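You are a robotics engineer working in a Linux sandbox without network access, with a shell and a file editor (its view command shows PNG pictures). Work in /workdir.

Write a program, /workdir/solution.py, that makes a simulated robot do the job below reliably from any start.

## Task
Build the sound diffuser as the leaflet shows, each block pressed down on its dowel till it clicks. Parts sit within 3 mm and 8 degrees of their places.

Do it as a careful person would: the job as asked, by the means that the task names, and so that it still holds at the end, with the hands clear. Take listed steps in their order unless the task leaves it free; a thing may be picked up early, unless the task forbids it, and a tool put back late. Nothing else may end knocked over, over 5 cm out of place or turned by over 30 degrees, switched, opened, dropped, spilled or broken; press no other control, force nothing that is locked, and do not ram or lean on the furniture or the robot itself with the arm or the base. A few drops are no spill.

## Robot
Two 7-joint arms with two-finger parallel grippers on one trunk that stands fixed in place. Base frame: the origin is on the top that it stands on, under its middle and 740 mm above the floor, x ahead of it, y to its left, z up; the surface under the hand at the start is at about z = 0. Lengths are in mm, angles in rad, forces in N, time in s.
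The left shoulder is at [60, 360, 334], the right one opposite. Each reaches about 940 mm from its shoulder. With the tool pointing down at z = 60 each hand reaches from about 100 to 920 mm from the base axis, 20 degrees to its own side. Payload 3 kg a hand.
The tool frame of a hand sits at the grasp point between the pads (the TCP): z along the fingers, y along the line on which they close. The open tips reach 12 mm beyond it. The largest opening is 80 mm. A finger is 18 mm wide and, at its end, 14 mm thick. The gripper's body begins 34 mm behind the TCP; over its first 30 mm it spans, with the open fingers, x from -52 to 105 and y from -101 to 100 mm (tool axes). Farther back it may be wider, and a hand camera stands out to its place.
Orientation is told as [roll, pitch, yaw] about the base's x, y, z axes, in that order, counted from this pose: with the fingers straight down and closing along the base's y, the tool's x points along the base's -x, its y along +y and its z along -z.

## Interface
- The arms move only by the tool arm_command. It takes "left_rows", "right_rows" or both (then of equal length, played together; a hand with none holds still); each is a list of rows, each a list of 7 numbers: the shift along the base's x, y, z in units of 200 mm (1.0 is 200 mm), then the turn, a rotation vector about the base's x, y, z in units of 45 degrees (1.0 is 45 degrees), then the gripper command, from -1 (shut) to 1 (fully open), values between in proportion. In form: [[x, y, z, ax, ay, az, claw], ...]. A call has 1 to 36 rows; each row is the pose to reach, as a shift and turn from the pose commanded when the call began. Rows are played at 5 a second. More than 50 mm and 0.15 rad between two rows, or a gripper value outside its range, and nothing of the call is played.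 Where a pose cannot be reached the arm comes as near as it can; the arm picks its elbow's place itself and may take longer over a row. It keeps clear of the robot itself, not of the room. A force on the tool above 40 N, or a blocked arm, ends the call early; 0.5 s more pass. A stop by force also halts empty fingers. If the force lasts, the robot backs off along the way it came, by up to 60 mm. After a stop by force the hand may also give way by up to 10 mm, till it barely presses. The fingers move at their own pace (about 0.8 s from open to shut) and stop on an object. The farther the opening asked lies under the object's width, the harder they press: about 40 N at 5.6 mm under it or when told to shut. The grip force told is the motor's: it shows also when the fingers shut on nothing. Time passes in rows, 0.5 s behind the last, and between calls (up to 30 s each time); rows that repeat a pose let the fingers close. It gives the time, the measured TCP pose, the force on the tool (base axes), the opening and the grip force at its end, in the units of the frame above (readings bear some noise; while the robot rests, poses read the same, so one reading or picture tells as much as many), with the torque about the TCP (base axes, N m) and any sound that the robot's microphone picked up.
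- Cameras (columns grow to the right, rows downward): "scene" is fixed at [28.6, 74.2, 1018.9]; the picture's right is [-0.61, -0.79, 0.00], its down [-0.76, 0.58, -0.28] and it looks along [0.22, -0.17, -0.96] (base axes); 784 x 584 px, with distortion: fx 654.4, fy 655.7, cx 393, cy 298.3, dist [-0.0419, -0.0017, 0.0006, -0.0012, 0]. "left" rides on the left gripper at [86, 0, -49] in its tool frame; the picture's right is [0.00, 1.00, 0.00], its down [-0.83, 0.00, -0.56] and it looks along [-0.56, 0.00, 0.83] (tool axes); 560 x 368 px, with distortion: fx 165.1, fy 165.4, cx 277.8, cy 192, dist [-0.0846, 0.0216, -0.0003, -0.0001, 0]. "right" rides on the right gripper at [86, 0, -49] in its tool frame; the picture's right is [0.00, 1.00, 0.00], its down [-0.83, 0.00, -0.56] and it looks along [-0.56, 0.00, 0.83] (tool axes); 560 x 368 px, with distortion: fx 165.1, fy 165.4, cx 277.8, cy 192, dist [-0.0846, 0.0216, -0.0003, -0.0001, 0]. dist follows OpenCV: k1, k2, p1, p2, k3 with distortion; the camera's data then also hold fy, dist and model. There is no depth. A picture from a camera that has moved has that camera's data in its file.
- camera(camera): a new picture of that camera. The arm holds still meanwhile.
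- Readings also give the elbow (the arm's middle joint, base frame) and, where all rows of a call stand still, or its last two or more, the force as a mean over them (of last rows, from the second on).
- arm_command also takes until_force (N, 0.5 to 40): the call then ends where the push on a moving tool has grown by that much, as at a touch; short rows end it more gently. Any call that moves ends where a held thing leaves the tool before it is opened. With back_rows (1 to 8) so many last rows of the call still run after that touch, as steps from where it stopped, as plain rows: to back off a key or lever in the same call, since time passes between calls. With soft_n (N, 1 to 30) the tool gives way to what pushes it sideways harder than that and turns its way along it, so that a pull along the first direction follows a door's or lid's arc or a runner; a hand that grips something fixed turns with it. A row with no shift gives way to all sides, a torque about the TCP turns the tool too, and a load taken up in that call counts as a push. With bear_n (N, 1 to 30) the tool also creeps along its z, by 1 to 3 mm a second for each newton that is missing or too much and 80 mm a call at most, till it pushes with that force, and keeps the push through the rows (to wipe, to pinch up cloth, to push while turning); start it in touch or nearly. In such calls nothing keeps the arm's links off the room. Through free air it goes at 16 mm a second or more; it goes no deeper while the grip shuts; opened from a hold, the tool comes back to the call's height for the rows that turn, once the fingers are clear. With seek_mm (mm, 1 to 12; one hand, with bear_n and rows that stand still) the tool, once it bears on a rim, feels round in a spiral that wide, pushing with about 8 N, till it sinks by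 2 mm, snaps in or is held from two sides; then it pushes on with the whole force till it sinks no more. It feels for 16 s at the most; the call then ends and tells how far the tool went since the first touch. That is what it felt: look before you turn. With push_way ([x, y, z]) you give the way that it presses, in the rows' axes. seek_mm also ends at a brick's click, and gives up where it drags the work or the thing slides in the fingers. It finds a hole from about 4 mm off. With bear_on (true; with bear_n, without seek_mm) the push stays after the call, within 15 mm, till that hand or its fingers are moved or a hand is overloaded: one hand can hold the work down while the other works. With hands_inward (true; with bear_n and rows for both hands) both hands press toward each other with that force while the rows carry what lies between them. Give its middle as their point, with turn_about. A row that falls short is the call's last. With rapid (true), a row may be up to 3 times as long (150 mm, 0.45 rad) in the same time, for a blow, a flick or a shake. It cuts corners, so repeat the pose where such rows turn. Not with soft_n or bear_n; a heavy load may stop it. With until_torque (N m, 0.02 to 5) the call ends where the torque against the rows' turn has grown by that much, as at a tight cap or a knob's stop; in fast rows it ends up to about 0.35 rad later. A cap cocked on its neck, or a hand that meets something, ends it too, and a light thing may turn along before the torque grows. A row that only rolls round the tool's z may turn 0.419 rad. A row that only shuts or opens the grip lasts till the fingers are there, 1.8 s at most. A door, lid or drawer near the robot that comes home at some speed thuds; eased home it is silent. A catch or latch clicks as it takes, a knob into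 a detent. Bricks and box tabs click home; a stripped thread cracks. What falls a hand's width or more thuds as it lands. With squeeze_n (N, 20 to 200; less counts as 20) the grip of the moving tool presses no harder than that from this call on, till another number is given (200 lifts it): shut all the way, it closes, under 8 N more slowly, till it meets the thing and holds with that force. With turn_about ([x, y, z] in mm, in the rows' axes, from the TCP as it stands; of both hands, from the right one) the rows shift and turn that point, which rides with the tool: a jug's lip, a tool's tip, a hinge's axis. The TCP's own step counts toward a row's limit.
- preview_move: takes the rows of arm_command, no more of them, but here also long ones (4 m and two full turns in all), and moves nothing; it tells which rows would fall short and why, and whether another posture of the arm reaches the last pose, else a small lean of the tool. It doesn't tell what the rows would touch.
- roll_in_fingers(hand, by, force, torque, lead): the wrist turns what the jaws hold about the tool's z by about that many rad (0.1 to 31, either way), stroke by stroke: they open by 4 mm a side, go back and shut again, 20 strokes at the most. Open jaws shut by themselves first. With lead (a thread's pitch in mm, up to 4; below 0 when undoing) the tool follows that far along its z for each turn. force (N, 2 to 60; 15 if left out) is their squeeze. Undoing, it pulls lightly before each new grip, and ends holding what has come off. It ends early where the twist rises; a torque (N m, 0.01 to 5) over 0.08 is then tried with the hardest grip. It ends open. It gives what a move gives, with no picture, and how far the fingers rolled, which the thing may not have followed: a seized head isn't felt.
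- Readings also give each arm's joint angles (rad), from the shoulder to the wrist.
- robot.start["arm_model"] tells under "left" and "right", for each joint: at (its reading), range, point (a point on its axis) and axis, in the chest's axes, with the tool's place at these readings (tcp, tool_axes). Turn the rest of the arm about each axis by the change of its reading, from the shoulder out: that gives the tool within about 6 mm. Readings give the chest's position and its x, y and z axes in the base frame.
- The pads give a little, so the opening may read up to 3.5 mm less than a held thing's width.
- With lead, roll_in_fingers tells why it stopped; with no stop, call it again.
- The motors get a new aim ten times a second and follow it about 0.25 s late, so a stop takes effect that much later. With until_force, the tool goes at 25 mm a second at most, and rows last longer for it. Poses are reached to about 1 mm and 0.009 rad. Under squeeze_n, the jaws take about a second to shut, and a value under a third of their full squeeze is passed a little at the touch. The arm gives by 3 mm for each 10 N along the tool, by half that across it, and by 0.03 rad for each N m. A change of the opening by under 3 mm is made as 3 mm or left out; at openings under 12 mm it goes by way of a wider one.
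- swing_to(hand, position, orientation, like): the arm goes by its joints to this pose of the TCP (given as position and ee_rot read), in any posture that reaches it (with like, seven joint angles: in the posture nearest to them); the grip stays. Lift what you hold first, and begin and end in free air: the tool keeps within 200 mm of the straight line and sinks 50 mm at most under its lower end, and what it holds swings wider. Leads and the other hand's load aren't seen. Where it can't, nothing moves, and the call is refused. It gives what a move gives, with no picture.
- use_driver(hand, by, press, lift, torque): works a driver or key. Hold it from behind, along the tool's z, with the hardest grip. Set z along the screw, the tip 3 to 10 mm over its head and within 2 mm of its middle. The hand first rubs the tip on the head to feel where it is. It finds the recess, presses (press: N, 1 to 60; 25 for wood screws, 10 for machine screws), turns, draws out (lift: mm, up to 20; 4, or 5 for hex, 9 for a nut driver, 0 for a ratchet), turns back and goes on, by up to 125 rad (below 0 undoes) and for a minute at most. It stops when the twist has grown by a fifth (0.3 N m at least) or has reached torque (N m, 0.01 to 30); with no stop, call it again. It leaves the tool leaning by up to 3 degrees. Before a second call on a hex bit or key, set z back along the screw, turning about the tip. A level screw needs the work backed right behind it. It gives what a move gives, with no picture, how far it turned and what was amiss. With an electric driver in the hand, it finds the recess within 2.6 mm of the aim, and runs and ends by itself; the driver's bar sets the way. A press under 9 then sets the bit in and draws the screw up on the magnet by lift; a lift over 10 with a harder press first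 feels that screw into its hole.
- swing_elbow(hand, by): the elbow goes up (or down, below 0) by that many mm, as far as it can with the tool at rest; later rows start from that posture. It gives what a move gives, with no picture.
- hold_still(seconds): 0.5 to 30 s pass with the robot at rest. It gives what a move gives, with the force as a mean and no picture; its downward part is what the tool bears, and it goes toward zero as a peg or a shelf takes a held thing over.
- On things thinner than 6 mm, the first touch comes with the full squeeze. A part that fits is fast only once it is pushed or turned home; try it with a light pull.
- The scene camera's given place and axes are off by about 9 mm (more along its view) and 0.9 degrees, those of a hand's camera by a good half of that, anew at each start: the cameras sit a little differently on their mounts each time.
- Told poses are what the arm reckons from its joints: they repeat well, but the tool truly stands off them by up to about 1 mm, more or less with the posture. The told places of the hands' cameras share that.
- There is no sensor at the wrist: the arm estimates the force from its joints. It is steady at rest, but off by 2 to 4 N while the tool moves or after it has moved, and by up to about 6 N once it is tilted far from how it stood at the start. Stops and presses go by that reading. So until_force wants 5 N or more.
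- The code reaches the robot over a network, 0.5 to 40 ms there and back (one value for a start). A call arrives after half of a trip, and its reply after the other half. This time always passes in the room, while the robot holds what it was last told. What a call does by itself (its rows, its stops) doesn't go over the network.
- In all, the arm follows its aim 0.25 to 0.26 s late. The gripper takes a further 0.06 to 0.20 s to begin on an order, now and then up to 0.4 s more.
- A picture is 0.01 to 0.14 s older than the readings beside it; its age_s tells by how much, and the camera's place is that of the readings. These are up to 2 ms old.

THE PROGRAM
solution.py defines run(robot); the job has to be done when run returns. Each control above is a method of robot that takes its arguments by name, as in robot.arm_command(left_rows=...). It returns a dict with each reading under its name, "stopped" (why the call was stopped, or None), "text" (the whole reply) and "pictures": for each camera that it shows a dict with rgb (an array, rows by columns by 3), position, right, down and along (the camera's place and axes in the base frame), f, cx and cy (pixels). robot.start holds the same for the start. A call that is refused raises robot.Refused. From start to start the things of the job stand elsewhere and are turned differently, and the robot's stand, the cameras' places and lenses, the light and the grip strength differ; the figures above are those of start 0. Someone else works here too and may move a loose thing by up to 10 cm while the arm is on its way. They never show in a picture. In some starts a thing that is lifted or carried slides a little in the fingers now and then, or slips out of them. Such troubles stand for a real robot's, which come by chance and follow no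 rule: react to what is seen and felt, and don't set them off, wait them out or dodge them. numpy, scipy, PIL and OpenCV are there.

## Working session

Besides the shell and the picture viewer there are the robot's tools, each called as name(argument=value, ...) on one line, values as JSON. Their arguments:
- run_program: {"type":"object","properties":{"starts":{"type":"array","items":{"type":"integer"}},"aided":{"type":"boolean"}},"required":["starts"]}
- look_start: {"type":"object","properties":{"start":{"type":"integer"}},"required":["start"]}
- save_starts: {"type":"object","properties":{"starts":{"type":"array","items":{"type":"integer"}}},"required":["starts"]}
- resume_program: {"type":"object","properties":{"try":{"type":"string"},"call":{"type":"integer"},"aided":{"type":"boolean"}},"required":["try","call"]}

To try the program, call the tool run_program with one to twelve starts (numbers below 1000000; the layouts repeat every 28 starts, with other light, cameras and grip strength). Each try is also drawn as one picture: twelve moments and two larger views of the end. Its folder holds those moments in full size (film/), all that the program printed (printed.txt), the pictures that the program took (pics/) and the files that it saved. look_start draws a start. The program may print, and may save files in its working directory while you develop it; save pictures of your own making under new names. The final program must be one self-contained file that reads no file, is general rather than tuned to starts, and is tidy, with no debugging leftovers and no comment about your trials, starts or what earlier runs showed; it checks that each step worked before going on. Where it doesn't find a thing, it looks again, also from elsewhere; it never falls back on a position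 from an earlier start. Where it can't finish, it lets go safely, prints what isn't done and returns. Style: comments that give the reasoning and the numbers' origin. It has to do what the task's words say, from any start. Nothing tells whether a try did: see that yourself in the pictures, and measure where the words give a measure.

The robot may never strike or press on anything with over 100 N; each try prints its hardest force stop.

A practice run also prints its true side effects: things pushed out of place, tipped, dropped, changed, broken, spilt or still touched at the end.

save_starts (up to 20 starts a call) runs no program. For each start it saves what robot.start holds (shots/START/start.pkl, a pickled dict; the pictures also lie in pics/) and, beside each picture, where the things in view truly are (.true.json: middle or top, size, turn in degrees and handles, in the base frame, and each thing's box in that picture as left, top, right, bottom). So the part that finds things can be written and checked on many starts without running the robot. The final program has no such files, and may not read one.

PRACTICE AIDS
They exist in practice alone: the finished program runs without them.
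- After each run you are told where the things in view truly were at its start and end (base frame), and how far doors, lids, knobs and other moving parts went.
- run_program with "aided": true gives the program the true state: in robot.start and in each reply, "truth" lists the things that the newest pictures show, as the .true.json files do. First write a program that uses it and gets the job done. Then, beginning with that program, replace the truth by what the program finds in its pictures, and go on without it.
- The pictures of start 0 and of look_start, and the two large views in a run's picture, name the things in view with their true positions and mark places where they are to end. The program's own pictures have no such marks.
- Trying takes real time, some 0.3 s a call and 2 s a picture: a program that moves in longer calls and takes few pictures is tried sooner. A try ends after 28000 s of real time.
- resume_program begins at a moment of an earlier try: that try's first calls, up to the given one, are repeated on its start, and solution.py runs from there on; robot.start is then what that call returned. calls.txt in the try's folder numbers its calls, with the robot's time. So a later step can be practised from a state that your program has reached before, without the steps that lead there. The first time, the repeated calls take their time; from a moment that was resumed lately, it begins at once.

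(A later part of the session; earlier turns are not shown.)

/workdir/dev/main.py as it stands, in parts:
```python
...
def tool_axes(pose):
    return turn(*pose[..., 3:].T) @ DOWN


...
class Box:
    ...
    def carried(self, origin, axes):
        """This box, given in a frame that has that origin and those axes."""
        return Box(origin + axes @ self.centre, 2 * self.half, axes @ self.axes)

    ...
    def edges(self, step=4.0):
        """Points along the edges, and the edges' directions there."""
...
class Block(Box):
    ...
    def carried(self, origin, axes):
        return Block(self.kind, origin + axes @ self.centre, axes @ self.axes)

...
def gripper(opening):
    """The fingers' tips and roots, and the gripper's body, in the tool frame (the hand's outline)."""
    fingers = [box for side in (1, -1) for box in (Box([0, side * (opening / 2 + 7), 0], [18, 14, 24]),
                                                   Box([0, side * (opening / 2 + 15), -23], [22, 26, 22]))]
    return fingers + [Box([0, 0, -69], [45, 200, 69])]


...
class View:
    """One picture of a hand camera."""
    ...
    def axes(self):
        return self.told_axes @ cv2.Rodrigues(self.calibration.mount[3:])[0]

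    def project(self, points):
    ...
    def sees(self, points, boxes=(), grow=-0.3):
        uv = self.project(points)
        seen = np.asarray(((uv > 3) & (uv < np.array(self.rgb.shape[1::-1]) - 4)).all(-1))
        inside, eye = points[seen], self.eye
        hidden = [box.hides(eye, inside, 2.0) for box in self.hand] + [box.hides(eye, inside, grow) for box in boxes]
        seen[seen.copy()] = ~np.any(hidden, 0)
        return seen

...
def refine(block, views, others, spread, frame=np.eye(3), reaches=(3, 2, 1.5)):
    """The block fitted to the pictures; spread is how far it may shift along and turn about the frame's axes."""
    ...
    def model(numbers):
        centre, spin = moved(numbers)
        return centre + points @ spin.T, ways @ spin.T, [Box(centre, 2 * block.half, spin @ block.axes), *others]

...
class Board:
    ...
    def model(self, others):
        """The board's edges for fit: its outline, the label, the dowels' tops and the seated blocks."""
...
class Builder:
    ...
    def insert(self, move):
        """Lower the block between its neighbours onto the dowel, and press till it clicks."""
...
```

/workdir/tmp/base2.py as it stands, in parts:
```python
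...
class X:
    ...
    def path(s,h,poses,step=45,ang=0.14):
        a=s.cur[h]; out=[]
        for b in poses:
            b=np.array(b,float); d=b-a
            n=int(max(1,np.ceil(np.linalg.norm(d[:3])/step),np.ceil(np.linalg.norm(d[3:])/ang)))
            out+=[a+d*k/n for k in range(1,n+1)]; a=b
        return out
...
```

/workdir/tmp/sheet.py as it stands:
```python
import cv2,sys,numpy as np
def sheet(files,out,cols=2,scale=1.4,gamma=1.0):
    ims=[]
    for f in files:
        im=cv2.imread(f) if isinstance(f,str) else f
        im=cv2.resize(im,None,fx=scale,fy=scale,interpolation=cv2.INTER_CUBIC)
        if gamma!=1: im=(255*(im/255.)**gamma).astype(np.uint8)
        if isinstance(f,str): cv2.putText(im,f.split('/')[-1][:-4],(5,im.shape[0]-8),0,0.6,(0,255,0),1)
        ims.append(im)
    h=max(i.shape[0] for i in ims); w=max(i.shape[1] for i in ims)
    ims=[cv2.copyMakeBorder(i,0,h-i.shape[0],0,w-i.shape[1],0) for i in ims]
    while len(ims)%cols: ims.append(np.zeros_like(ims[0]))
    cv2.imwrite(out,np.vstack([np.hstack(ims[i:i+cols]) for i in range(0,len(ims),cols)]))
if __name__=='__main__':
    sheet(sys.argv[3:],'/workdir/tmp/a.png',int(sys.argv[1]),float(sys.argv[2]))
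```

```bash
cd /workdir/dev; cat > lp.py <<'EOF'
import pickle,sys,numpy as np,cv2
sys.path.insert(0,'/workdir/tmp')
from main import *
from sheet import sheet
np.set_printoptions(precision=2,suppress=True,linewidth=200)
def un(o):
    if isinstance(o,dict) and '__' in o:
        x=object.__new__(globals()[o['__']]); x.__dict__.update({k:un(v) for k,v in o.items() if k!='__'}); return x
    if isinstance(o,dict): return {k:un(v) for k,v in o.items()}
    if isinstance(o,list): return [un(v) for v in o]
    return o
def load(run): return un(pickle.load(open(f'/workdir/runs/{run}/pics.pkl','rb')))
def view(p): return View(p['pic'],p['cal'],[part.carried(p['pose'][:3],tool_axes(p['pose'])) for part in gripper(p['width'])])
def draw(p,boxes=(),scale=2,gamma=.6,board=False,crop=None):
    v=view(p); im=cv2.resize(p['pic']['rgb'][...,::-1],None,fx=scale,fy=scale,interpolation=cv2.INTER_CUBIC); im=np.ascontiguousarray((255*(im/255.)**gamma).astype(np.uint8))
    def dots(P,c):
        for u,w in (v.project(P)+.5)*scale-.5: cv2.circle(im,(int(round(u)),int(round(w))),0,c,1)
    for b in boxes:
        P,W=b.edges(2); dots(P[v.sees(P,[b])],(0,255,0))
    if board:
        P,W,bx=p['board'].model([])(p['board'].place); dots(P[v.sees(P,bx+list(boxes))],(255,0,255))
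    if crop: im=im[crop[1]*scale:crop[3]*scale,crop[0]*scale:crop[2]*scale].copy()
    return im
def held(p): return p['hold'].carried(p['pose'][:3],tool_axes(p['pose']))
EOF
python - <<'EOF'
from lp import *
L=load('016_start0')
print(L[41]['truth'][:2])
for i in (37,38,39,40,41,42,87,88,89,90,91,92):
    p=L[i]; print(i,p['pose'],[(t['name'][:8],t.get('middle',t.get('top')),t.get('turn')) for t in p['truth'] if 'pale' in t['name'] or 'back' in t['name']] if p['truth'] else None)
ims=[draw(L[i],[held(L[i])] if L[i]['hold'] else [],board=True,crop=(130,90,430,330),scale=2) for i in (39,40,41,42,90,91)]
sheet(ims,'/workdir/tmp/a.png',3,1)
EOF
```

```text
[{'name': 'diffuser backboard', 'centre': [254.0, -68.0, 17.0], 'size': [220.0, 195.0, 33.0], 'yaw': -93.0, 'tilt': 0, 'foot_top_z': [0.0, 33.0]}, {'name': 'pale wooden block', 'centre': [137.0, 233.0, 13.0], 'size': [38.0, 38.0, 25.0], 'yaw': 128.0, 'tilt': 0, 'foot_top_z': [0.0, 25.0]}]
37 [212.9  145.6  148.1   -1.44   0.     0.26] [('diffuser', None, None), ('pale woo', None, None), ('pale woo', None, None), ('pale woo', None, None), ('pale woo', None, None)]
38 [213.1  144.7   51.6   -1.43   0.     0.26] [('diffuser', None, None), ('pale woo', None, None), ('pale woo', None, None), ('pale woo', None, None), ('pale woo', None, None)]
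39 [212.6  145.1   28.1   -1.43   0.     0.26] [('diffuser', None, None), ('pale woo', None, None), ('pale woo', None, None), ('pale woo', None, None), ('pale woo', None, None)]
40 [246.9   10.4  159.5   -1.61   0.     0.26] [('diffuser', None, None), ('pale woo', None, None), ('pale woo', None, None), ('pale woo', None, None), ('pale woo', None, None)]
41 [246.8   10.5   62.2   -1.62   0.     0.26] [('diffuser', None, None), ('pale woo', None, None), ('pale woo', None, None), ('pale woo', None, None), ('pale woo', None, None)]
42 [245.7   13.9  149.5   -1.62   0.     0.26] [('diffuser', None, None), ('pale woo', None, None), ('pale woo', None, None), ('pale woo', None, None), ('pale woo', None, None)]
87 [144.6  224.7  148.5    2.23  -0.    -0.26] [('diffuser', None, None), ('pale woo', None, None), ('pale woo', None, None), ('pale woo', None, None), ('pale woo', None, None)]
88 [143.3  224.9   48.7    2.23  -0.    -0.26] [('diffuser', None, None), ('pale woo', None, None), ('pale woo', None, None), ('pale woo', None, None), ('pale woo', None, None)]
89 [143.1  225.8   26.2    2.23  -0.    -0.27] [('diffuser', None, None), ('pale woo', None, None), ('pale woo', None, None), ('pale woo', None, None), ('pale woo', None, None)]
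90 [320.3  -53.3  159.3    4.66  -0.    -0.26] [('diffuser', None, None), ('pale woo', None, None), ('pale woo', None, None), ('pale woo', None, None), ('pale woo', None, None)]
91 [320.8  -51.1   65.1    4.66  -0.    -0.26] [('diffuser', None, None), ('pale woo', None, None), ('pale woo', None, None), ('pale woo', None, None), ('pale woo', None, None)]
92 [321.2  -53.2  148.9    4.66   0.    -0.27] [('diffuser', None, None), ('pale woo', None, None), ('pale woo', None, None), ('pale woo', None, None), ('pale woo', None, None)]
```

View /workdir/tmp/a.png

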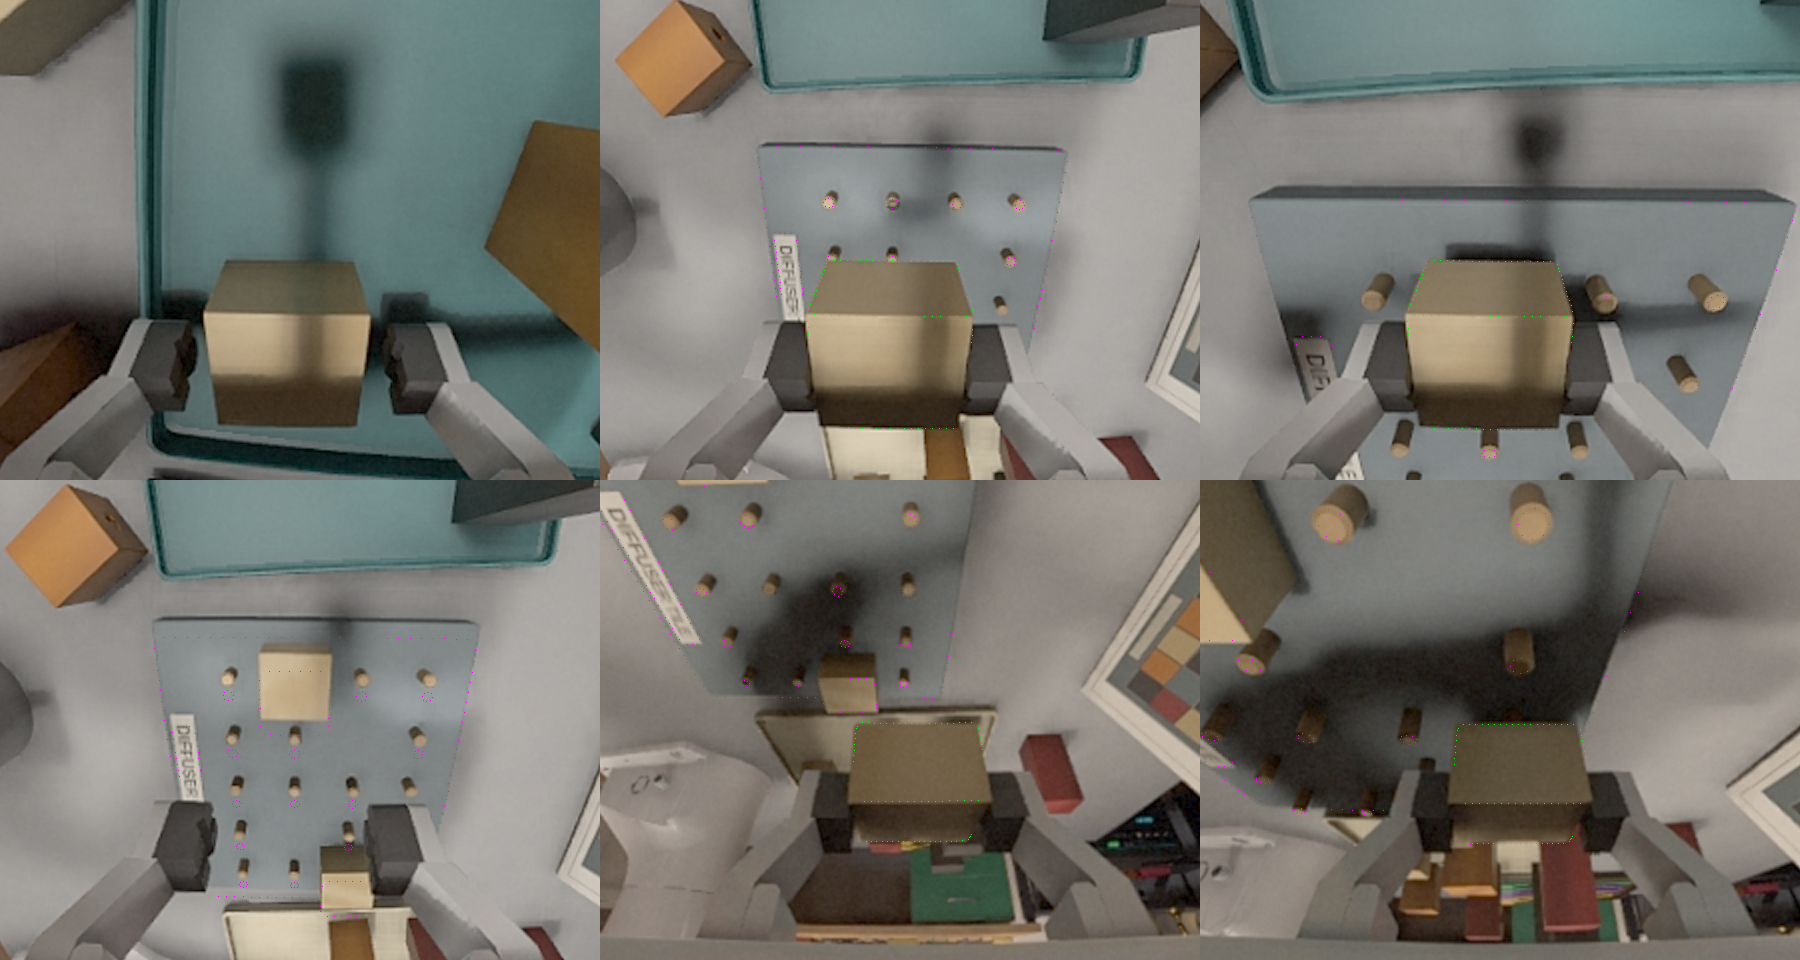

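```bash
cd /workdir; grep seek_mm runs/016_start0/trace.txt | cut -c130-; grep -n -i "seek" runs/016_start0/calls.txt | cut -c1-400; cd dev; python - <<'EOF'
from lp import *
L=load('016_start0')
for i in list(range(14,22))+[37,38,39,40,41,42,87,88,89,90,91,92]:
    p=L[i]
    if not p['truth']: continue
    near=lambda t: np.linalg.norm(np.array(t['centre'][:2])-p['pose'][:2])<30
    print(i,p['by'],p['pose'],[(t['name'][:4],t['centre'],t['yaw'],t['tilt']) for t in p['truth'] if 'pale' in t['name'] and near(t) or 'back' in t['name']], held(p).centre if p['hold'] else '')
EOF
grep -v PREVIEW ../runs/016_start0/trace.txt | awk '/^MOVE left pale \[ 210/,/^MOVE left pale \[137/' | cut -c1-200; grep -h -i -B2 -A6 "seek" ../runs/01[1-5]_start0/printed.txt | cut -c1-250 | head -60
```

```text
0.66 -9.58] F [-1.6  1.4  1.9] w 37.4 stopped in row 3 (left hand): it sank and bears again, or is held from two sides; the comm ['the left tool went since the first touch: [-2.5, 1.6, 0.2]']
9.91] F [-4.1  1.7  2.8] w 37.4 stopped in row 3 (left hand): it sank and bears again, or is held from two sides; the comm ['the left tool went since the first touch: [-0.1, 4.6, 0.1]']
 -10.74] F [-1.9 -0.6  5.7] w 37.4 stopped in row 3 (right hand): it sank and bears again, or is held from two sides; the com ['the right tool went since the first touch: [0.7, -0.9, -11.0]', 'heard: snap']
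14 pick [ 218.3  -249.9   146.7     0.04   -0.     -0.  ] [('diff', [256.0, -71.0, 17.0], -92.0, 0), ('pale', [210.0, -250.0, 17.0], -87.0, 0)] 
15 pick [ 220.2  -249.8    50.1     0.05   -0.     -0.  ] [('diff', [256.0, -71.0, 17.0], -92.0, 0), ('pale', [210.0, -250.0, 17.0], -87.0, 0)] 
16 pick [ 220.6  -249.7    29.1     0.04   -0.     -0.  ] [('diff', [256.0, -71.0, 17.0], -92.0, 0), ('pale', [210.0, -250.0, 17.0], -87.0, 0)] 
17 check_hold [ 279.9  -158.6   159.7    -1.61   -0.     -0.  ] [('diff', [256.0, -71.0, 17.0], -92.0, 0), ('pale', [280.0, -148.0, 147.0], 178.0, 0)] [ 280.16 -149.38  147.51]
18 check_hold [ 279.3  -158.6    63.1    -1.61   -0.     -0.  ] [('diff', [256.0, -71.0, 17.0], -92.0, 0), ('pale', [279.0, -148.0, 51.0], 178.0, 0)] [ 279.62 -149.3    50.83]
19 insert [ 276.6  -158.    147.     -1.59    0.      0.  ] [('diff', [254.0, -68.0, 17.0], -93.0, 0), ('pale', [277.0, -147.0, 33.0], 179.0, 0)] 
20 pick [139.5  230.8  150.2   -0.92   0.01   0.78] [('diff', [254.0, -68.0, 17.0], -93.0, 0), ('pale', [137.0, 233.0, 13.0], 128.0, 0)] 
21 pick [139.7  229.5   49.9   -0.9    0.01   0.79] [('diff', [254.0, -68.0, 17.0], -93.0, 0), ('pale', [137.0, 233.0, 13.0], 128.0, 0)] 
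37 pick [212.9  145.6  148.1   -1.44   0.     0.26] [('diff', [254.0, -68.0, 17.0], -93.0, 0), ('pale', [212.0, 146.0, 17.0], -82.0, 0)] 
38 pick [213.1  144.7   51.6   -1.43   0.     0.26] [('diff', [254.0, -68.0, 17.0], -93.0, 0), ('pale', [212.0, 146.0, 17.0], -82.0, 0)] 
39 pick [212.6  145.1   28.1   -1.43   0.     0.26] [('diff', [254.0, -68.0, 17.0], -93.0, 0), ('pale', [212.0, 146.0, 17.0], -82.0, 0)] 
40 check_hold [246.9   10.4  159.5   -1.61   0.     0.26] [('diff', [254.0, -68.0, 17.0], -93.0, 0), ('pale', [247.0, 11.0, 148.0], -93.0, 0)] [246.96  10.43 148.33]
41 check_hold [246.8   10.5   62.2   -1.62   0.     0.26] [('diff', [254.0, -68.0, 17.0], -93.0, 0), ('pale', [247.0, 11.0, 51.0], -93.0, 0)] [246.82  10.57  51.1 ]
42 insert [245.7   13.9  149.5   -1.62   0.     0.26] [('diff', [254.0, -59.0, 17.0], -93.0, 0), ('pale', [246.0, 20.0, 33.0], -93.0, 0)] 
87 pick [144.6  224.7  148.5    2.23  -0.    -0.26] [('diff', [254.0, -59.0, 17.0], -93.0, 0), ('pale', [137.0, 233.0, 13.0], 128.0, 0)] 
88 pick [143.3  224.9   48.7    2.23  -0.    -0.26] [('diff', [254.0, -59.0, 17.0], -93.0, 0), ('pale', [137.0, 233.0, 13.0], 128.0, 0)] 
89 pick [143.1  225.8   26.2    2.23  -0.    -0.27] [('diff', [254.0, -59.0, 17.0], -93.0, 0), ('pale', [137.0, 233.0, 13.0], 128.0, 0)] 
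90 check_hold [320.3  -53.3  159.3    4.66  -0.    -0.26] [('diff', [254.0, -59.0, 17.0], -93.0, 0), ('pale', [319.0, -62.0, 146.0], -93.0, 1)] [319.71 -63.92 145.67]
91 check_hold [320.8  -51.1   65.1    4.66  -0.    -0.26] [('diff', [254.0, -59.0, 17.0], -93.0, 0), ('pale', [320.0, -60.0, 51.0], -93.0, 1)] [320.17 -61.84  51.73]
92 insert [321.2  -53.2  148.9    4.66   0.    -0.27] [('diff', [254.0, -59.0, 17.0], -93.0, 0), ('pale', [320.0, -63.0, 33.0], -94.0, 0)] 
MOVE left pale [ 210.04 -250.48   16.13] [ 219.03 -250.11   28.53    0.04   -0.     -0.  ] 54.0 -> 9 [ 279.6  -158.55   44.9    -1.61    0.     -0.  ] cost 6.4 cpu 28
    136.8 l 24 [ 219.03 -250.11  147.      0.04   -0.     -0.  ]  err [-0.73  0.21 -0.3 ] F [-1.5  2.2 -0.2] w 53.9  
   pic 14 pick
  follow pale [ 211.2  -250.16   16.13] d [1.16 0.31 0.  ] score 0.78 sure 6.0
    137.7 l 1 [ 220.19 -249.7   147.      0.05   -0.      0.  ]  err [ 0.51 -0.3  -0.3 ] F [-2.  -0.6 -0.7] w 53.9  
    142.2 l 20 [ 220.19 -249.7    50.63    0.05   -0.      0.  ] {'until_force': 10} err [ 0.01 -0.1  -0.53] F [-3.4  2.  -1. ] w 53.9  
   pic 15 pick
  follow pale [ 211.65 -250.13   16.55] d [0.45 0.03 0.42] score 0.67 sure 7.0
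    143.0 l 1 [ 220.64 -249.72   50.63    0.05   -0.     -0.  ]  err [ 0.06 -0.78  0.17] F [-2.8  1.2 -1. ] w 53.9  
    144.5 l 5 [ 220.64 -249.72   28.95    0.05   -0.     -0.  ] {'until_force': 10} err [-0.04  0.02  0.15] F [-1.1  0.5  0.5] w 53.9  
   pic 16 pick
  follow pale [ 211.44 -250.16   16.94] d [-0.21 -0.03  0.39] score 0.56 sure 8.0
    145.6 l 1 [ 220.64 -249.72   28.95    0.05   -0.     -0.  ]  err [ 0.06 -0.18  0.15] F [-1.1  0.1  0.6] w 37.4  
    149.7 l 18 [ 279.6  -158.55  159.9    -1.61    0.     -0.  ]  err [ 0.3  -0.05 -0.2 ] F [-1.3  1.2 -1.6] w 37.4  
   pic 17 check_hold
  hold [ 9.36 -0.03 12.23] pitch -0.02 score 0.43
  board [255.88 -70.37  -2.14] True 0.0s
    150.6 l 1 [ 279.14 -158.66  159.9    -1.61   -0.      0.  ]  err [ 0.66 -0.04 -0.3 ] F [-1.9  0.7 -1.7] w 37.4  
    155.1 l 20 [ 279.14 -158.66   63.73   -1.61   -0.      0.  ] {'until_force': 10} err [ 0.16  0.06 -0.63] F [-3.6  1.4 -1.5] w 37.4  
   pic 18 check_hold
  hold [ 9.34 -0.06 12.05] pitch -0.02 score 0.42
  board [255.36 -70.3   -2.1 ] True 0.0s
    155.9 l 1 [ 278.7  -158.56   63.54   -1.61   -0.      0.  ]  err [ 0.7  -0.04 -0.24] F [-3.4  0.9 -0.7] w 37.4  
    157.9 l 10 [ 278.7  -158.56   40.54   -1.61   -0.      0.  ] {'until_force': 12} err [ 0.3  -0.94 15.36] F [-0.9 -0.4 -2.1] w 37.4 stopped in row 7 (left hand): the force on the tool changed by as
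    164.7 l 3 [ 278.7  -158.56   55.88   -1.61   -0.      0.  ] {'bear_n': 16, 'seek_mm': 3, 'push_way': [0, 0, -1]} err [-2.1   0.66 -9.58] F [-1.6  1.4  1.9] w 37.4 stopped in row 3 (left hand): it 
    166.4 l 7 [ 276.6  -157.9    32.3    -1.59    0.      0.  ] {'until_force': 22} err [ 0.3 -0.5 13.9] F [-3.1  1.6  4.2] w 37.4 stopped in row 6 (left hand): the force on the tool changed by as muc
    168.4 l 7 [ 276.6  -157.9    32.2    -1.59    0.      0.  ] {'until_force': 30} err [ 0.   0.1 12.9] F [-2.5  0.8  0.5] w 37.4 stopped in row 7 (left hand): the force on the tool changed by as muc
    170.2 l 1 [ 276.6  -157.9    45.1    -1.59    0.      0.  ]  err [ 0.   0.1 -0.1] F [-0.7  0.9  0. ] w 42.2  
    171.3 l 3 [ 276.6  -157.9   147.13   -1.59    0.      0.  ]  err [ 0.   -0.1  -0.13] F [-2.  -1.   0.1] w 42.2  
   pic 19 insert
  board [254.27 -68.09  -2.75] True 0.0s
  seated 9 True 0.57
    178.2 l 22 [420.  560.  400.    0.5   0.    0. ]  err [-0.5  0.5 -0.3] F [-2.5 -0.9 -0.8] w 80.1  
   swing left [-2.16  0.    0.59  1.9   0.    1.24  0.  ] [-1.88  0.    0.31  1.9   0.    1.24 -0.  ] None
    185.1 r 15 [ 420.  -560.   400.    -0.5    0.     0. ]  err [ 0.3  0.1 -0.6] F [-0.3  0.7 -0.3] w 80.1  
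    190.4 r 3 [ 420.  -560.   400.    -0.5    0.     0. ]  err [-1.1  0.  -0.3] F [1.5 1.8 0. ] w 80.1  
   swing right [-1.7   0.    0.13  1.9   0.    1.24  0.  ] [-1.3   0.   -0.27  1.9   0.    1.24 -0.  ] None
    200.6 l 15 [420.  560.  400.    0.5   0.    0. ]  err [ 0.2  0.6 -0.1] F [-1.7  1.2 -1.3] w 80.1  
MOVE left pale [137.12 232.67  12.49] [138.37 231.05  24.04  -0.91  -0.     0.79] 46.0 -> None [549.03 317.78  24.05   1.05   0.     0.79] cost 13.9 cpu 36
```

```bash
cd /workdir/dev; python - <<'EOF'
from lp import *
L=load('016_start0')
for a in ('left','right'):
    p=[p for p in L if p['arm']==a][-1]; print(a,p['cal'].mount[:3],p['cal'].mount[3:]*1000)
ims=[draw(L[i],[held(L[i])],board=True,crop=(200,180,360,320),scale=5) for i in (17,18,41,91)]
sheet(ims,'/workdir/tmp/a.png',2,1)
for i in (17,18,40,41,90,91):
    p=L[i]; v=view(p); b=held(p); ax=tool_axes(p['pose'])
    for sp in [(3,3,3,1e-3,1e-3,1e-3),(3,3,3,.03,.03,.03)]:
        f=refine(b,[v],[],sp,ax); print(i,(f.centre-b.centre)@ax,Rotation.from_matrix(f.axes@b.axes.T).as_rotvec()@ax*57.3,'%.2f'%f.score, f.centre)
EOF
```

```text
left [1.37 0.81 7.74] [-7.19 -3.59 -8.26]
right [-7.04  7.9  -3.97] [ 3.61  7.23 -2.54]
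17 [ 0.56 -0.47 -0.3 ] [-0.  0.  0.] 0.57 [ 279.72 -148.8   147.81]
17 [ 0.57 -0.49 -0.31] [-0.15  0.01  0.13] 0.59 [ 279.7  -148.79  147.82]
18 [ 0.59 -0.58 -0.7 ] [-0.  0.  0.] 0.54 [ 279.07 -148.68   51.53]
18 [ 0.62 -0.58 -0.71] [-0.19  0.08  0.06] 0.54 [ 279.07 -148.65   51.54]
40 [-0.03 -0.37 -0.07] [-0. -0.  0.] 0.66 [246.58  10.4  148.39]
40 [-0.14 -0.42  0.01] [-0.2  -0.34  0.24] 0.69 [246.53  10.31 148.29]
41 [ 0.06 -0.36  0.04] [-0. -0.  0.] 0.69 [246.46  10.65  51.07]
41 [ 0.   -0.42  0.04] [-0.17 -0.2   0.22] 0.71 [246.41  10.6   51.06]
90 [ 0.61 -0.43 -1.15] [ 0.  0. -0.] 0.60 [319.34 -63.02 146.62]
90 [ 0.55 -0.45 -0.89] [0.22 0.48 0.04] 0.65 [319.3  -63.14 146.39]
91 [ 0.6  -0.83 -0.11] [ 0.  0. -0.] 0.63 [319.38 -61.19  51.69]
91 [ 0.68 -0.81 -0.06] [ 0.02  0.68 -0.08] 0.70 [319.4  -61.13  51.62]
```

View /workdir/tmp/a.png

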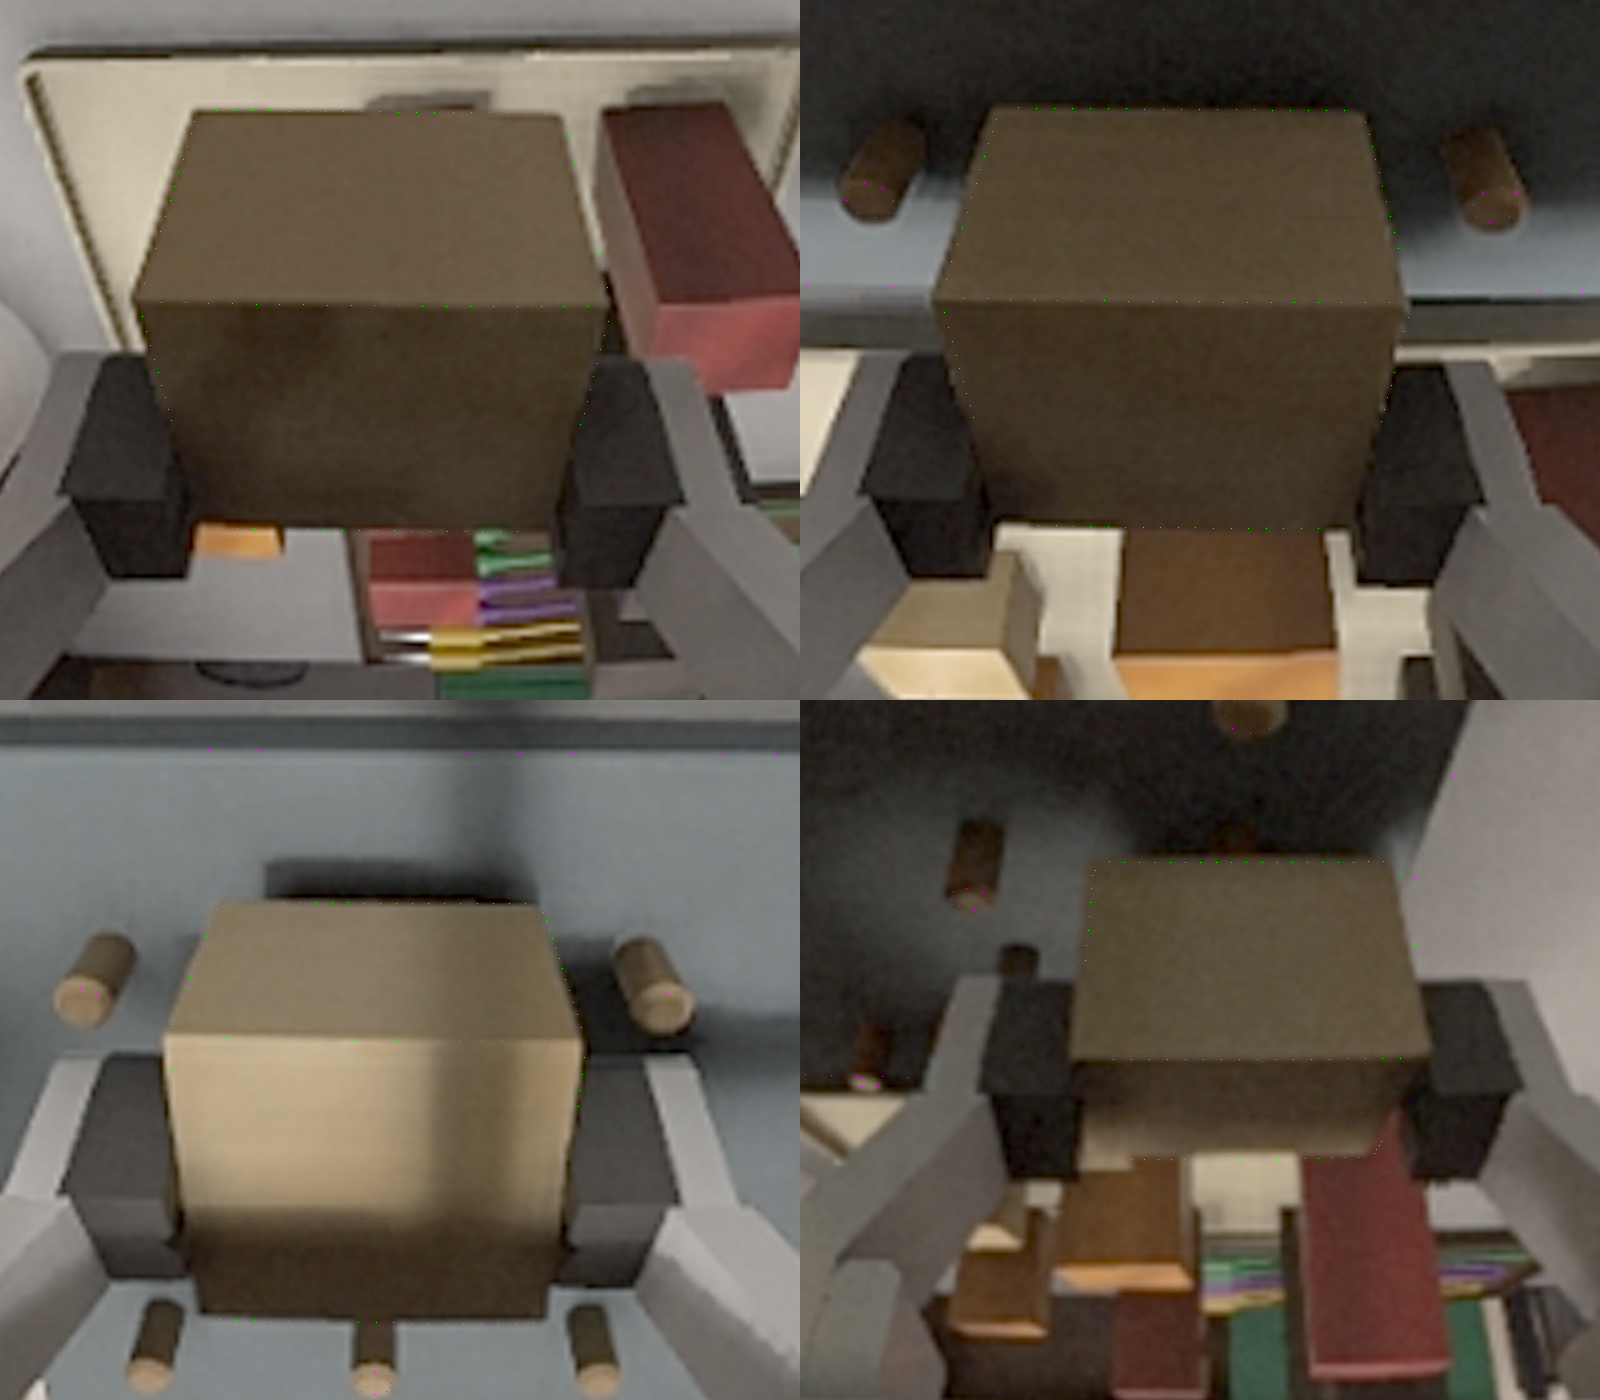

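```bash
cd /workdir; wc -l runs/00[3-6]*/printed.txt runs/01[1-5]*/printed.txt; grep -l snap runs/0*/printed.txt; for f in $(grep -l snap runs/0[01]*/printed.txt); do echo == $f; cut -c1-220 $f | head -70; done | head -170
```

```text
  245 runs/003_start0/printed.txt
   36 runs/004_start0/printed.txt
   68 runs/005_start0/printed.txt
   43 runs/006_start1/printed.txt
   45 runs/011_start0/printed.txt
   30 runs/012_start0/printed.txt
   32 runs/013_start0/printed.txt
   38 runs/014_start0/printed.txt
   20 runs/015_start0/printed.txt
  557 total
runs/011_start0/printed.txt
runs/012_start0/printed.txt
== runs/011_start0/printed.txt
grip 15.7 [284.4, 119.9, 73.1] [0.0, -0.002, -0.054] F [-3.9, -0.9, 1.3] w 37.6  
('red ', [285.0, 120.0, 188.0], -93.0, 0)
go [244.87, -31.59, 94.0, -0.03, 0.0] 20.5 [244.9, -31.7, 99.5] [0.007, -0.002, -0.037] F [-1.3, 1.2, -0.4] w 37.6 stopped in row 4 (left hand): the force on the tool changed by as much as was asked; the c 
(0, 0) before [-0.2 -0.6] end [ 0.  -0.1 30.5] [-1.3, 1.2, -0.4] [-0.33, -0.18, 0.0]
    ('diff', [256.0, -71.0, 17.0], -92.0, 0) ('red ', [245.0, -32.0, 68.0], -92.0, 1)
(0, 1) before [-0.3  1.4] end [ 0.   0.7 25.1] [-2.0, -0.2, -1.6] [-0.29, -0.2, 0.08]
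    ('diff', [256.0, -71.0, 17.0], -92.0, 0) ('red ', [246.0, -31.0, 63.0], -92.0, 0)
go [244.87, -32.59, 94.0, -0.03, 0.0] 26.3 [244.3, -32.4, 101.4] [0.002, 0.005, -0.037] F [-2.6, 1.6, 0.5] w 37.6 stopped in row 4 (left hand): the force on the tool changed by as much as was asked; the c 
(0, -1) before [ 0.  -0.6] end [-0.6 -0.8 32.4] [-2.6, 1.6, 0.5] [-0.21, -0.21, 0.05]
    ('diff', [255.0, -70.0, 17.0], -92.0, 0) ('red ', [245.0, -32.0, 70.0], -92.0, 0)
(0, 2) before [0.2 2.3] end [ 0.4  0.7 25.3] [-1.3, -2.1, -0.7] [-0.61, -0.16, -0.13]
    ('diff', [255.0, -69.0, 17.0], -92.0, 0) ('red ', [245.0, -30.0, 63.0], -92.0, 0)
go [243.87, -31.59, 94.0, -0.03, 0.0] 32.2 [244.5, -30.7, 99.7] [0.004, -0.002, -0.026] F [-3.0, 1.5, -0.6] w 37.6 stopped in row 4 (left hand): the force on the tool changed by as much as was asked; the c 
(0, -2) before [ 0.2 -2.1] end [ 0.6 -1.1 30.7] [-3.0, 1.5, -0.6] [-0.01, -0.05, -0.06]
    ('diff', [255.0, -69.0, 17.0], -92.0, 0) ('red ', [245.0, -30.0, 68.0], -92.0, 1)
go [243.87, -26.59, 94.0, -0.03, 0.0] 35.0 [244.8, -27.6, 101.8] [0.002, -0.002, -0.035] F [-3.1, 0.0, -1.4] w 37.6 stopped in row 4 (left hand): the force on the tool changed by as much as was asked; the c 
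(0, 3) before [0.  2.3] end [ 0.9  2.  32.8] [-3.1, 0.0, -1.4] [-0.27, -0.13, -0.12]
    ('diff', [255.0, -69.0, 17.0], -92.0, 0) ('red ', [245.0, -27.0, 71.0], -92.0, 1)
go [243.87, -32.59, 94.0, -0.03, 0.0] 37.9 [243.3, -32.0, 100.6] [0.003, 0.002, -0.042] F [-1.4, 0.3, 1.8] w 37.6 stopped in row 4 (left hand): the force on the tool changed by as much as was asked; the c 
(0, -3) before [-1.2 -3.2] end [-0.6 -2.4 31.6] [-1.4, 0.3, 1.8] [0.09, -0.24, -0.12]
    ('diff', [255.0, -69.0, 17.0], -92.0, 0) ('red ', [244.0, -32.0, 69.0], -92.0, 1)
go [245.87, -29.59, 94.0, -0.03, 0.0] 41.0 [245.4, -30.0, 99.5] [0.002, -0.002, -0.033] F [-3.8, 0.2, -1.5] w 37.6 stopped in row 4 (left hand): the force on the tool changed by as much as was asked; the c 
(2, 0) before [ 0.8 -0.3] end [ 1.5 -0.4 30.5] [-3.8, 0.2, -1.5] [-0.14, -0.55, -0.06]
    ('diff', [255.0, -69.0, 17.0], -92.0, 0) ('red ', [246.0, -30.0, 69.0], -92.0, 1)
go [241.87, -29.59, 94.0, -0.03, 0.0] 43.8 [241.6, -29.8, 101.5] [0.002, -0.002, -0.033] F [-3.1, 0.3, -0.1] w 37.6 stopped in row 4 (left hand): the force on the tool changed by as much as was asked; the c 
(-2, 0) before [-2.2 -0.1] end [-2.3 -0.2 32.5] [-3.1, 0.3, -0.1] [-0.01, -0.24, 0.02]
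    ('diff', [255.0, -69.0, 17.0], -92.0, 0) ('red ', [242.0, -29.0, 71.0], -92.0, 1)
go [243.87, -29.59, 77.0, -0.03, 0.0] 48.2 [244.1, -29.7, 89.6] [0.0, 0.002, -0.037] F [-2.5, 1.0, 1.5] w 37.6 stopped in row 11 (left hand): the force on the tool changed by as much as was asked; the  
go [243.87, -29.59, 93.0, -0.03, 0.0] 48.9 [243.9, -29.7, 92.8] [0.0, 0.002, -0.037] F [-1.3, 0.4, -2.5] w 37.6  
go [243.87, -29.59, 77.0, -0.03, 0.0] 50.3 [244.1, -29.6, 89.7] [0.0, 0.002, -0.037] F [-2.1, -0.5, -0.1] w 37.6 stopped in row 5 (left hand): the force on the tool changed by as much as was asked; the c 
go [243.87, -29.59, 93.0, -0.03, 0.0] 51.1 [243.8, -29.8, 92.4] [0.0, 0.002, -0.037] F [-1.6, -0.6, -1.8] w 37.6  
go [243.87, -29.59, 77.0, -0.03, 0.0] 52.7 [243.8, -29.6, 88.2] [-0.002, 0.0, -0.036] F [-1.8, 1.2, -3.4] w 37.6 stopped in row 6 (left hand): the force on the tool changed by as much as was asked; the c ['heard: snap']
go [243.87, -29.59, 93.0, -0.03, 0.0] 53.5 [243.5, -28.7, 91.7] [0.007, 0.004, -0.028] F [-0.5, 0.6, -9.2] w 37.6  
go [243.87, -29.59, 77.0, -0.03, 0.0] 55.3 [244.2, -29.6, 87.9] [-0.004, -0.002, -0.028] F [-2.4, 0.0, -0.8] w 37.6 stopped in row 6 (left hand): the force on the tool changed by as much as was asked; the c 
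go [243.87, -29.59, 93.0, -0.03, 0.0] 56.0 [243.9, -28.7, 91.6] [0.005, 0.002, -0.035] F [-2.6, 0.2, -6.8] w 37.6  
go [243.87, -29.59, 77.0, -0.03, 0.0] 57.9 [243.3, -29.3, 88.0] [-0.003, -0.002, -0.037] F [-3.2, 3.6, 1.6] w 37.6 stopped in row 7 (left hand): the force on the tool changed by as much as was asked; the c 
go [243.87, -29.59, 93.0, -0.03, 0.0] 58.6 [244.3, -29.9, 91.4] [0.009, 0.007, -0.035] F [-4.1, -0.3, -9.2] w 37.6  
go [243.87, -29.59, 77.0, -0.03, 0.0] 60.6 [244.0, -29.1, 88.1] [0.0, 0.002, -0.037] F [-3.3, 3.3, 1.3] w 37.6 stopped in row 7 (left hand): the force on the tool changed by as much as was asked; the c 
go [243.87, -29.59, 93.0, -0.03, 0.0] 61.4 [244.0, -29.3, 90.7] [0.009, 0.005, -0.035] F [-0.6, -0.6, -7.0] w 37.6  
go [243.87, -29.59, 77.0, -0.03, 0.0] 63.6 [244.4, -30.1, 87.8] [0.0, 0.0, -0.035] F [-2.3, 2.2, -3.5] w 37.6 stopped in row 8 (left hand): the force on the tool changed by as much as was asked; the c 
go [243.87, -29.59, 93.0, -0.03, 0.0] 64.3 [243.5, -29.0, 91.3] [0.009, 0.005, -0.035] F [-1.2, 1.0, -7.1] w 37.6  
    ('diff', [254.0, -68.0, 19.0], -92.0, 1) ('red ', [244.0, -29.0, 61.0], -92.0, 1)
grip 65.7 [243.3, -29.0, 91.2] [0.01, 0.003, -0.035] F [-1.8, -0.3, -0.7] w 51.7  
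go [243.87, -29.59, 200.0, -0.03, 0.0] 66.9 [243.5, -30.3, 199.5] [0.003, 0.0, -0.035] F [-3.6, 2.8, -0.2] w 51.7  
    ('diff', [254.0, -67.0, 17.0], -92.0, 0) ('red ', [243.0, -28.0, 58.0], -92.0, 0)
== runs/012_start0/printed.txt
grip 16.6 [284.5, -249.9, 48.3] [0.0, -0.002, 0.07] F [-2.2, 0.5, -0.1] w 37.4  
('hone', [285.0, -250.0, 206.0], -86.0, 0)
   dt 3.7 end [ 0.4  1.4 20.3] [0.002, 0.0, 0.035] [-2.0, 3.3, 1.6]
['left_mean force: [-2.87, 1.55, 5.8]', 'right_mean force: [-0.45, -2.77, 0.97]', 'the left tool went since the first touch: [0.6, -1.8, -13.0]', 'heard: snap'] stopped in row 3 (left hand): it sank and bears again, or i
grip 24.6 [319.0, -149.8, 64.1] [0.0, 0.0, 0.035] F [-1.5, 0.1, -1.8] w 52.4  
    ('diff', [256.0, -69.0, 17.0], -92.0, 0) ('hone', [319.0, -150.0, 45.0], -88.0, 0) [ 318.7 -149.2]
grip 32.0 [359.9, -250.3, 72.9] [-0.004, 0.002, 0.035] F [-2.7, 1.0, 0.4] w 37.6  
('red ', [360.0, -250.0, 219.0], -88.0, 0)
   dt 4.1 end [-0.4 -0.1 19.2] [0.0, -0.009, -0.031] [-2.3, 0.2, 1.0]
['left_mean force: [-1.62, 1.91, 7.59]', 'right_mean force: [0.9, 0.5, -0.47]', 'the left tool went since the first touch: [1.5, 1.1, -13.2]', 'heard: snap'] stopped in row 3 (left hand): it sank and bears again, or is h
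grip 41.0 [244.5, -29.7, 88.1] [0.0, -0.009, -0.031] F [-2.0, 0.1, 0.0] w 51.7  
    ('diff', [255.0, -69.0, 17.0], -92.0, 0) ('red ', [244.0, -30.0, 58.0], -92.0, 0) [243.9 -29.6]
grip 49.7 [285.1, -325.2, 73.1] [0.0, -0.001, 0.068] F [-0.1, -0.3, 0.3] w 37.6  
('red ', [285.0, -325.0, 219.0], -86.0, 0)
   dt 3.0 end [ 0.5  0.4 20.2] [0.0, -0.002, -0.037] [-1.9, 1.2, -0.9]
['left_mean force: [-2.73, 0.32, 6.69]', 'right_mean force: [0.01, -1.4, 2.06]', 'the left tool went since the first touch: [-0.5, 0.1, -10.4]'] stopped in row 3 (left hand): it sank and bears again, or is held from two 
grip 57.8 [321.1, -70.9, 89.0] [-0.002, -0.004, -0.037] F [-1.6, 0.5, -0.4] w 51.7  
    ('diff', [255.0, -69.0, 17.0], -92.0, 0) ('red ', [321.0, -71.0, 58.0], -92.0, 0) [320.5 -71.3]
grip 66.1 [285.5, 119.6, 73.1] [-0.002, -0.002, -0.051] F [-0.8, 1.1, 1.2] w 37.6  
('red ', [285.0, 120.0, 218.0], -93.0, 0)
   dt 14.2 end [-2.9  6.5 19.6] [0.004, -0.003, -0.049] [1.3, 3.7, 10.2]
['left_mean force: [-1.32, 0.56, 5.81]', 'right_mean force: [0.44, 1.11, 1.36]', 'the left tool went since the first touch: [-3.8, 6.5, -0.2]'] None
grip 87.3 [199.3, -99.6, 88.6] [0.004, -0.003, -0.049] F [-2.5, -0.4, -0.1] w 51.7  
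    ('diff', [253.0, -64.0, 17.0], -94.0, 0) ('red ', [199.0, -99.0, 58.0], -93.0, 0) [198.9 -99.3]
grip 96.1 [358.1, 270.9, 95.5] [-0.002, 0.0, -0.071] F [-1.4, -0.1, -0.7] w 37.6  
('dark', [359.0, 271.0, 231.0], -94.0, 0)
   dt 6.0 end [-2.   0.8 17.3] [0.0, -0.007, -0.077] [-1.5, 1.2, -0.4]
['left_mean force: [-1.7, 1.93, 8.28]', 'right_mean force: [1.37, 0.25, 1.47]', 'the left tool went since the first touch: [-0.3, 2.3, -12.3]'] stopped in row 3 (left hand): it sank and bears again, or is held from two s
grip 107.2 [321.8, 10.0, 111.3] [0.0, -0.007, -0.077] F [-1.7, 1.4, -1.0] w 51.7  
    ('diff', [253.0, -64.0, 17.0], -94.0, 0) ('dark', [324.0, 10.0, 70.0], -94.0, 0) [323.8   9.2]
```

```bash
cd /workdir; grep -v PREVIEW runs/016_start0/trace.txt | awk '/^MOVE right pale \[ 190/,/cannot be made/' | cut -c1-230 | head -50; cd dev; python - <<'EOF'
from lp import *
L=load('016_start0')
idx=[i for i,p in enumerate(L) if p['by']=='pick' and np.linalg.norm(p['pose'][:2]-[138,231])<12]
print(idx)
ims=[draw(L[i],crop=(200,130,360,320),scale=2) for i in idx[:16]]
sheet(ims,'/workdir/tmp/a.png',6,1)
EOF
grep -A3 -E "pic (20|21|22|27|28|29) " ../runs/016_start0/trace.txt | grep -E "follow|pic|TROUB"
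```

```text
MOVE right pale [ 190.11 -328.4    15.52] [ 192.33 -328.34   26.88    0.03    0.      0.87] 54.0 -> None [ 249.11 -306.08   23.86    1.05    0.      0.87] cost 9.2 cpu 266
   1086.2 r 24 [ 192.33 -328.34  149.61    0.03    0.      0.87]  err [-0.33  0.84  0.29] F [-0.6  3.  -1.1] w 53.7  
   pic 130 pick
  follow pale [ 189.84 -329.13   15.52] d [-0.27 -0.72  0.  ] score 0.52 sure 0.7
   1087.0 r 1 [ 192.06 -329.03  149.61    0.04    0.      0.87]  err [-0.36  1.03  0.29] F [-0.6  4.6  0. ] w 53.7  
   1091.7 r 20 [ 192.06 -329.03   52.63    0.04    0.      0.87] {'until_force': 10} err [ 0.04  0.83 -0.13] F [-0.2  2.5  0.8] w 53.7  
   pic 131 pick
  follow pale [ 193.25 -327.23   15.5 ] d [ 3.41  1.9  -0.02] score 0.50 sure 1.7
   1092.5 r 1 [ 195.47 -327.19   52.63    0.01   -0.      0.87]  err [-0.07  0.89 -0.23] F [1.4 2.5 1.1] w 53.7  
   1094.3 r 6 [ 195.47 -327.19   26.87    0.01   -0.      0.87] {'until_force': 10} err [-0.57  0.69  0.23] F [-0.4  2.1 -1.2] w 53.7  
   pic 132 pick
  follow pale [ 193.44 -328.44   15.45] d [ 0.19 -1.21 -0.05] score 0.57 sure 2.7
   1095.5 r 1 [ 195.47 -327.19   26.87    0.01   -0.      0.87]  err [-0.47  0.69  0.23] F [ 0.   2.  -1.3] w 37.6  
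   1098.7 r 13 [ 249.11 -306.08  158.86    1.05    0.      0.87]  err [-0.01  1.08 -0.16] F [-1.   2.6  2.3] w 37.6  
   pic 133 check_hold
  hold [-10.03  -0.     5.9 ] pitch 26.04 score 0.51
   1099.7 r 2 [ 248.45 -307.22  158.86    1.05    0.      1.12]  err [-0.25  1.32 -0.16] F [-1.   1.9  1.7] w 37.6  
   1104.6 r 22 [ 248.45 -307.22   49.11    1.05    0.      1.12] {'until_force': 10} err [-0.15  0.72 -0.51] F [-3.1  3.8  3.4] w 37.6  
   pic 134 check_hold
  hold [-4.45 -0.    5.13] pitch 39.60 score 0.56
   1105.7 r 2 [ 248.56 -307.04   49.11    1.05    0.      0.88]  err [ 0.44  0.84 -0.31] F [-1.5  2.5  4.5] w 37.6  
   1109.0 r 18 [ 248.56 -307.04   13.2     1.05    0.      0.88] {'until_force': 10} err [-0.26  0.64 13.8 ] F [-0.6  1.6  6.3] w 37.6 stopped in row 14 (right hand): the force on the tool changed by as much as was asked; the 
TROUBLE a pale block found no flat place to stand
   1110.3 r 4 [ 248.56 -307.04  154.2     1.05    0.      0.88]  err [ 0.14  0.84 -0.8 ] F [0.  3.8 1.5] w 37.6  
   1113.2 r 7 [ 249.92 -306.89  154.34    0.52    0.      0.87]  err [ 0.28  0.59 -0.34] F [-1.9  3.   0.9] w 37.6  
   pic 135 check_hold
  hold [-4.06 -0.    5.6 ] pitch 39.58 score 0.58
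   1114.0 r 1 [ 249.5  -307.13  154.34    0.52    0.      0.88]  err [-0.1   0.03 -0.84] F [-0.9  3.5  0.5] w 37.6  
   1119.1 r 23 [ 249.5  -307.13   44.19    0.52    0.      0.88] {'until_force': 10} err [-0.2   0.93 -0.39] F [-1.7  2.2  1.9] w 37.6  
   pic 136 check_hold
  hold [-3.82  0.    5.91] pitch 39.56 score 0.70
   1119.9 r 1 [ 249.84 -306.94   44.19    0.52    0.      0.88]  err [-0.54  0.64 -0.69] F [-1.1  1.5  2.9] w 37.6  
   1122.7 r 16 [ 249.84 -306.94   13.21    0.52    0.      0.88] {'until_force': 10} err [ 0.26  0.74 13.79] F [-2.3  2.7  2.5] w 37.6 stopped in row 11 (right hand): the force on the tool changed by as much as was asked; the 
TROUBLE a pale block found no flat place to stand
   1124.0 r 4 [ 249.84 -306.94  154.21    0.52    0.      0.88]  err [-0.34  1.34 -0.01] F [-0.3  3.4  0.8] w 37.6  
   1127.6 r 11 [ 248.   -305.78  154.37    1.57    0.      0.87]  err [-0.2   1.38 -0.17] F [0.  1.1 3.6] w 37.6  
   pic 137 check_hold
TROUBLE the pale block in the fingers cannot be made out
[20, 21, 26, 53, 58, 63, 68, 80, 81, 82, 87, 88, 89]
   pic 20 pick
  follow pale [137.56 231.56  12.43] d [ 0.44 -1.11 -0.06] score 0.80 sure 2.6
   pic 21 pick
  follow pale [137.46 231.93  12.33] d [-0.1   0.38 -0.1 ] score 0.70 sure 1.7
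TROUBLE a pale block has its hole at the other end
   pic 22 look_from
   pic 23 look_from
   pic 27 look_from
   pic 28 look_from
   pic 29 look_from
   pic 30 look_from
```

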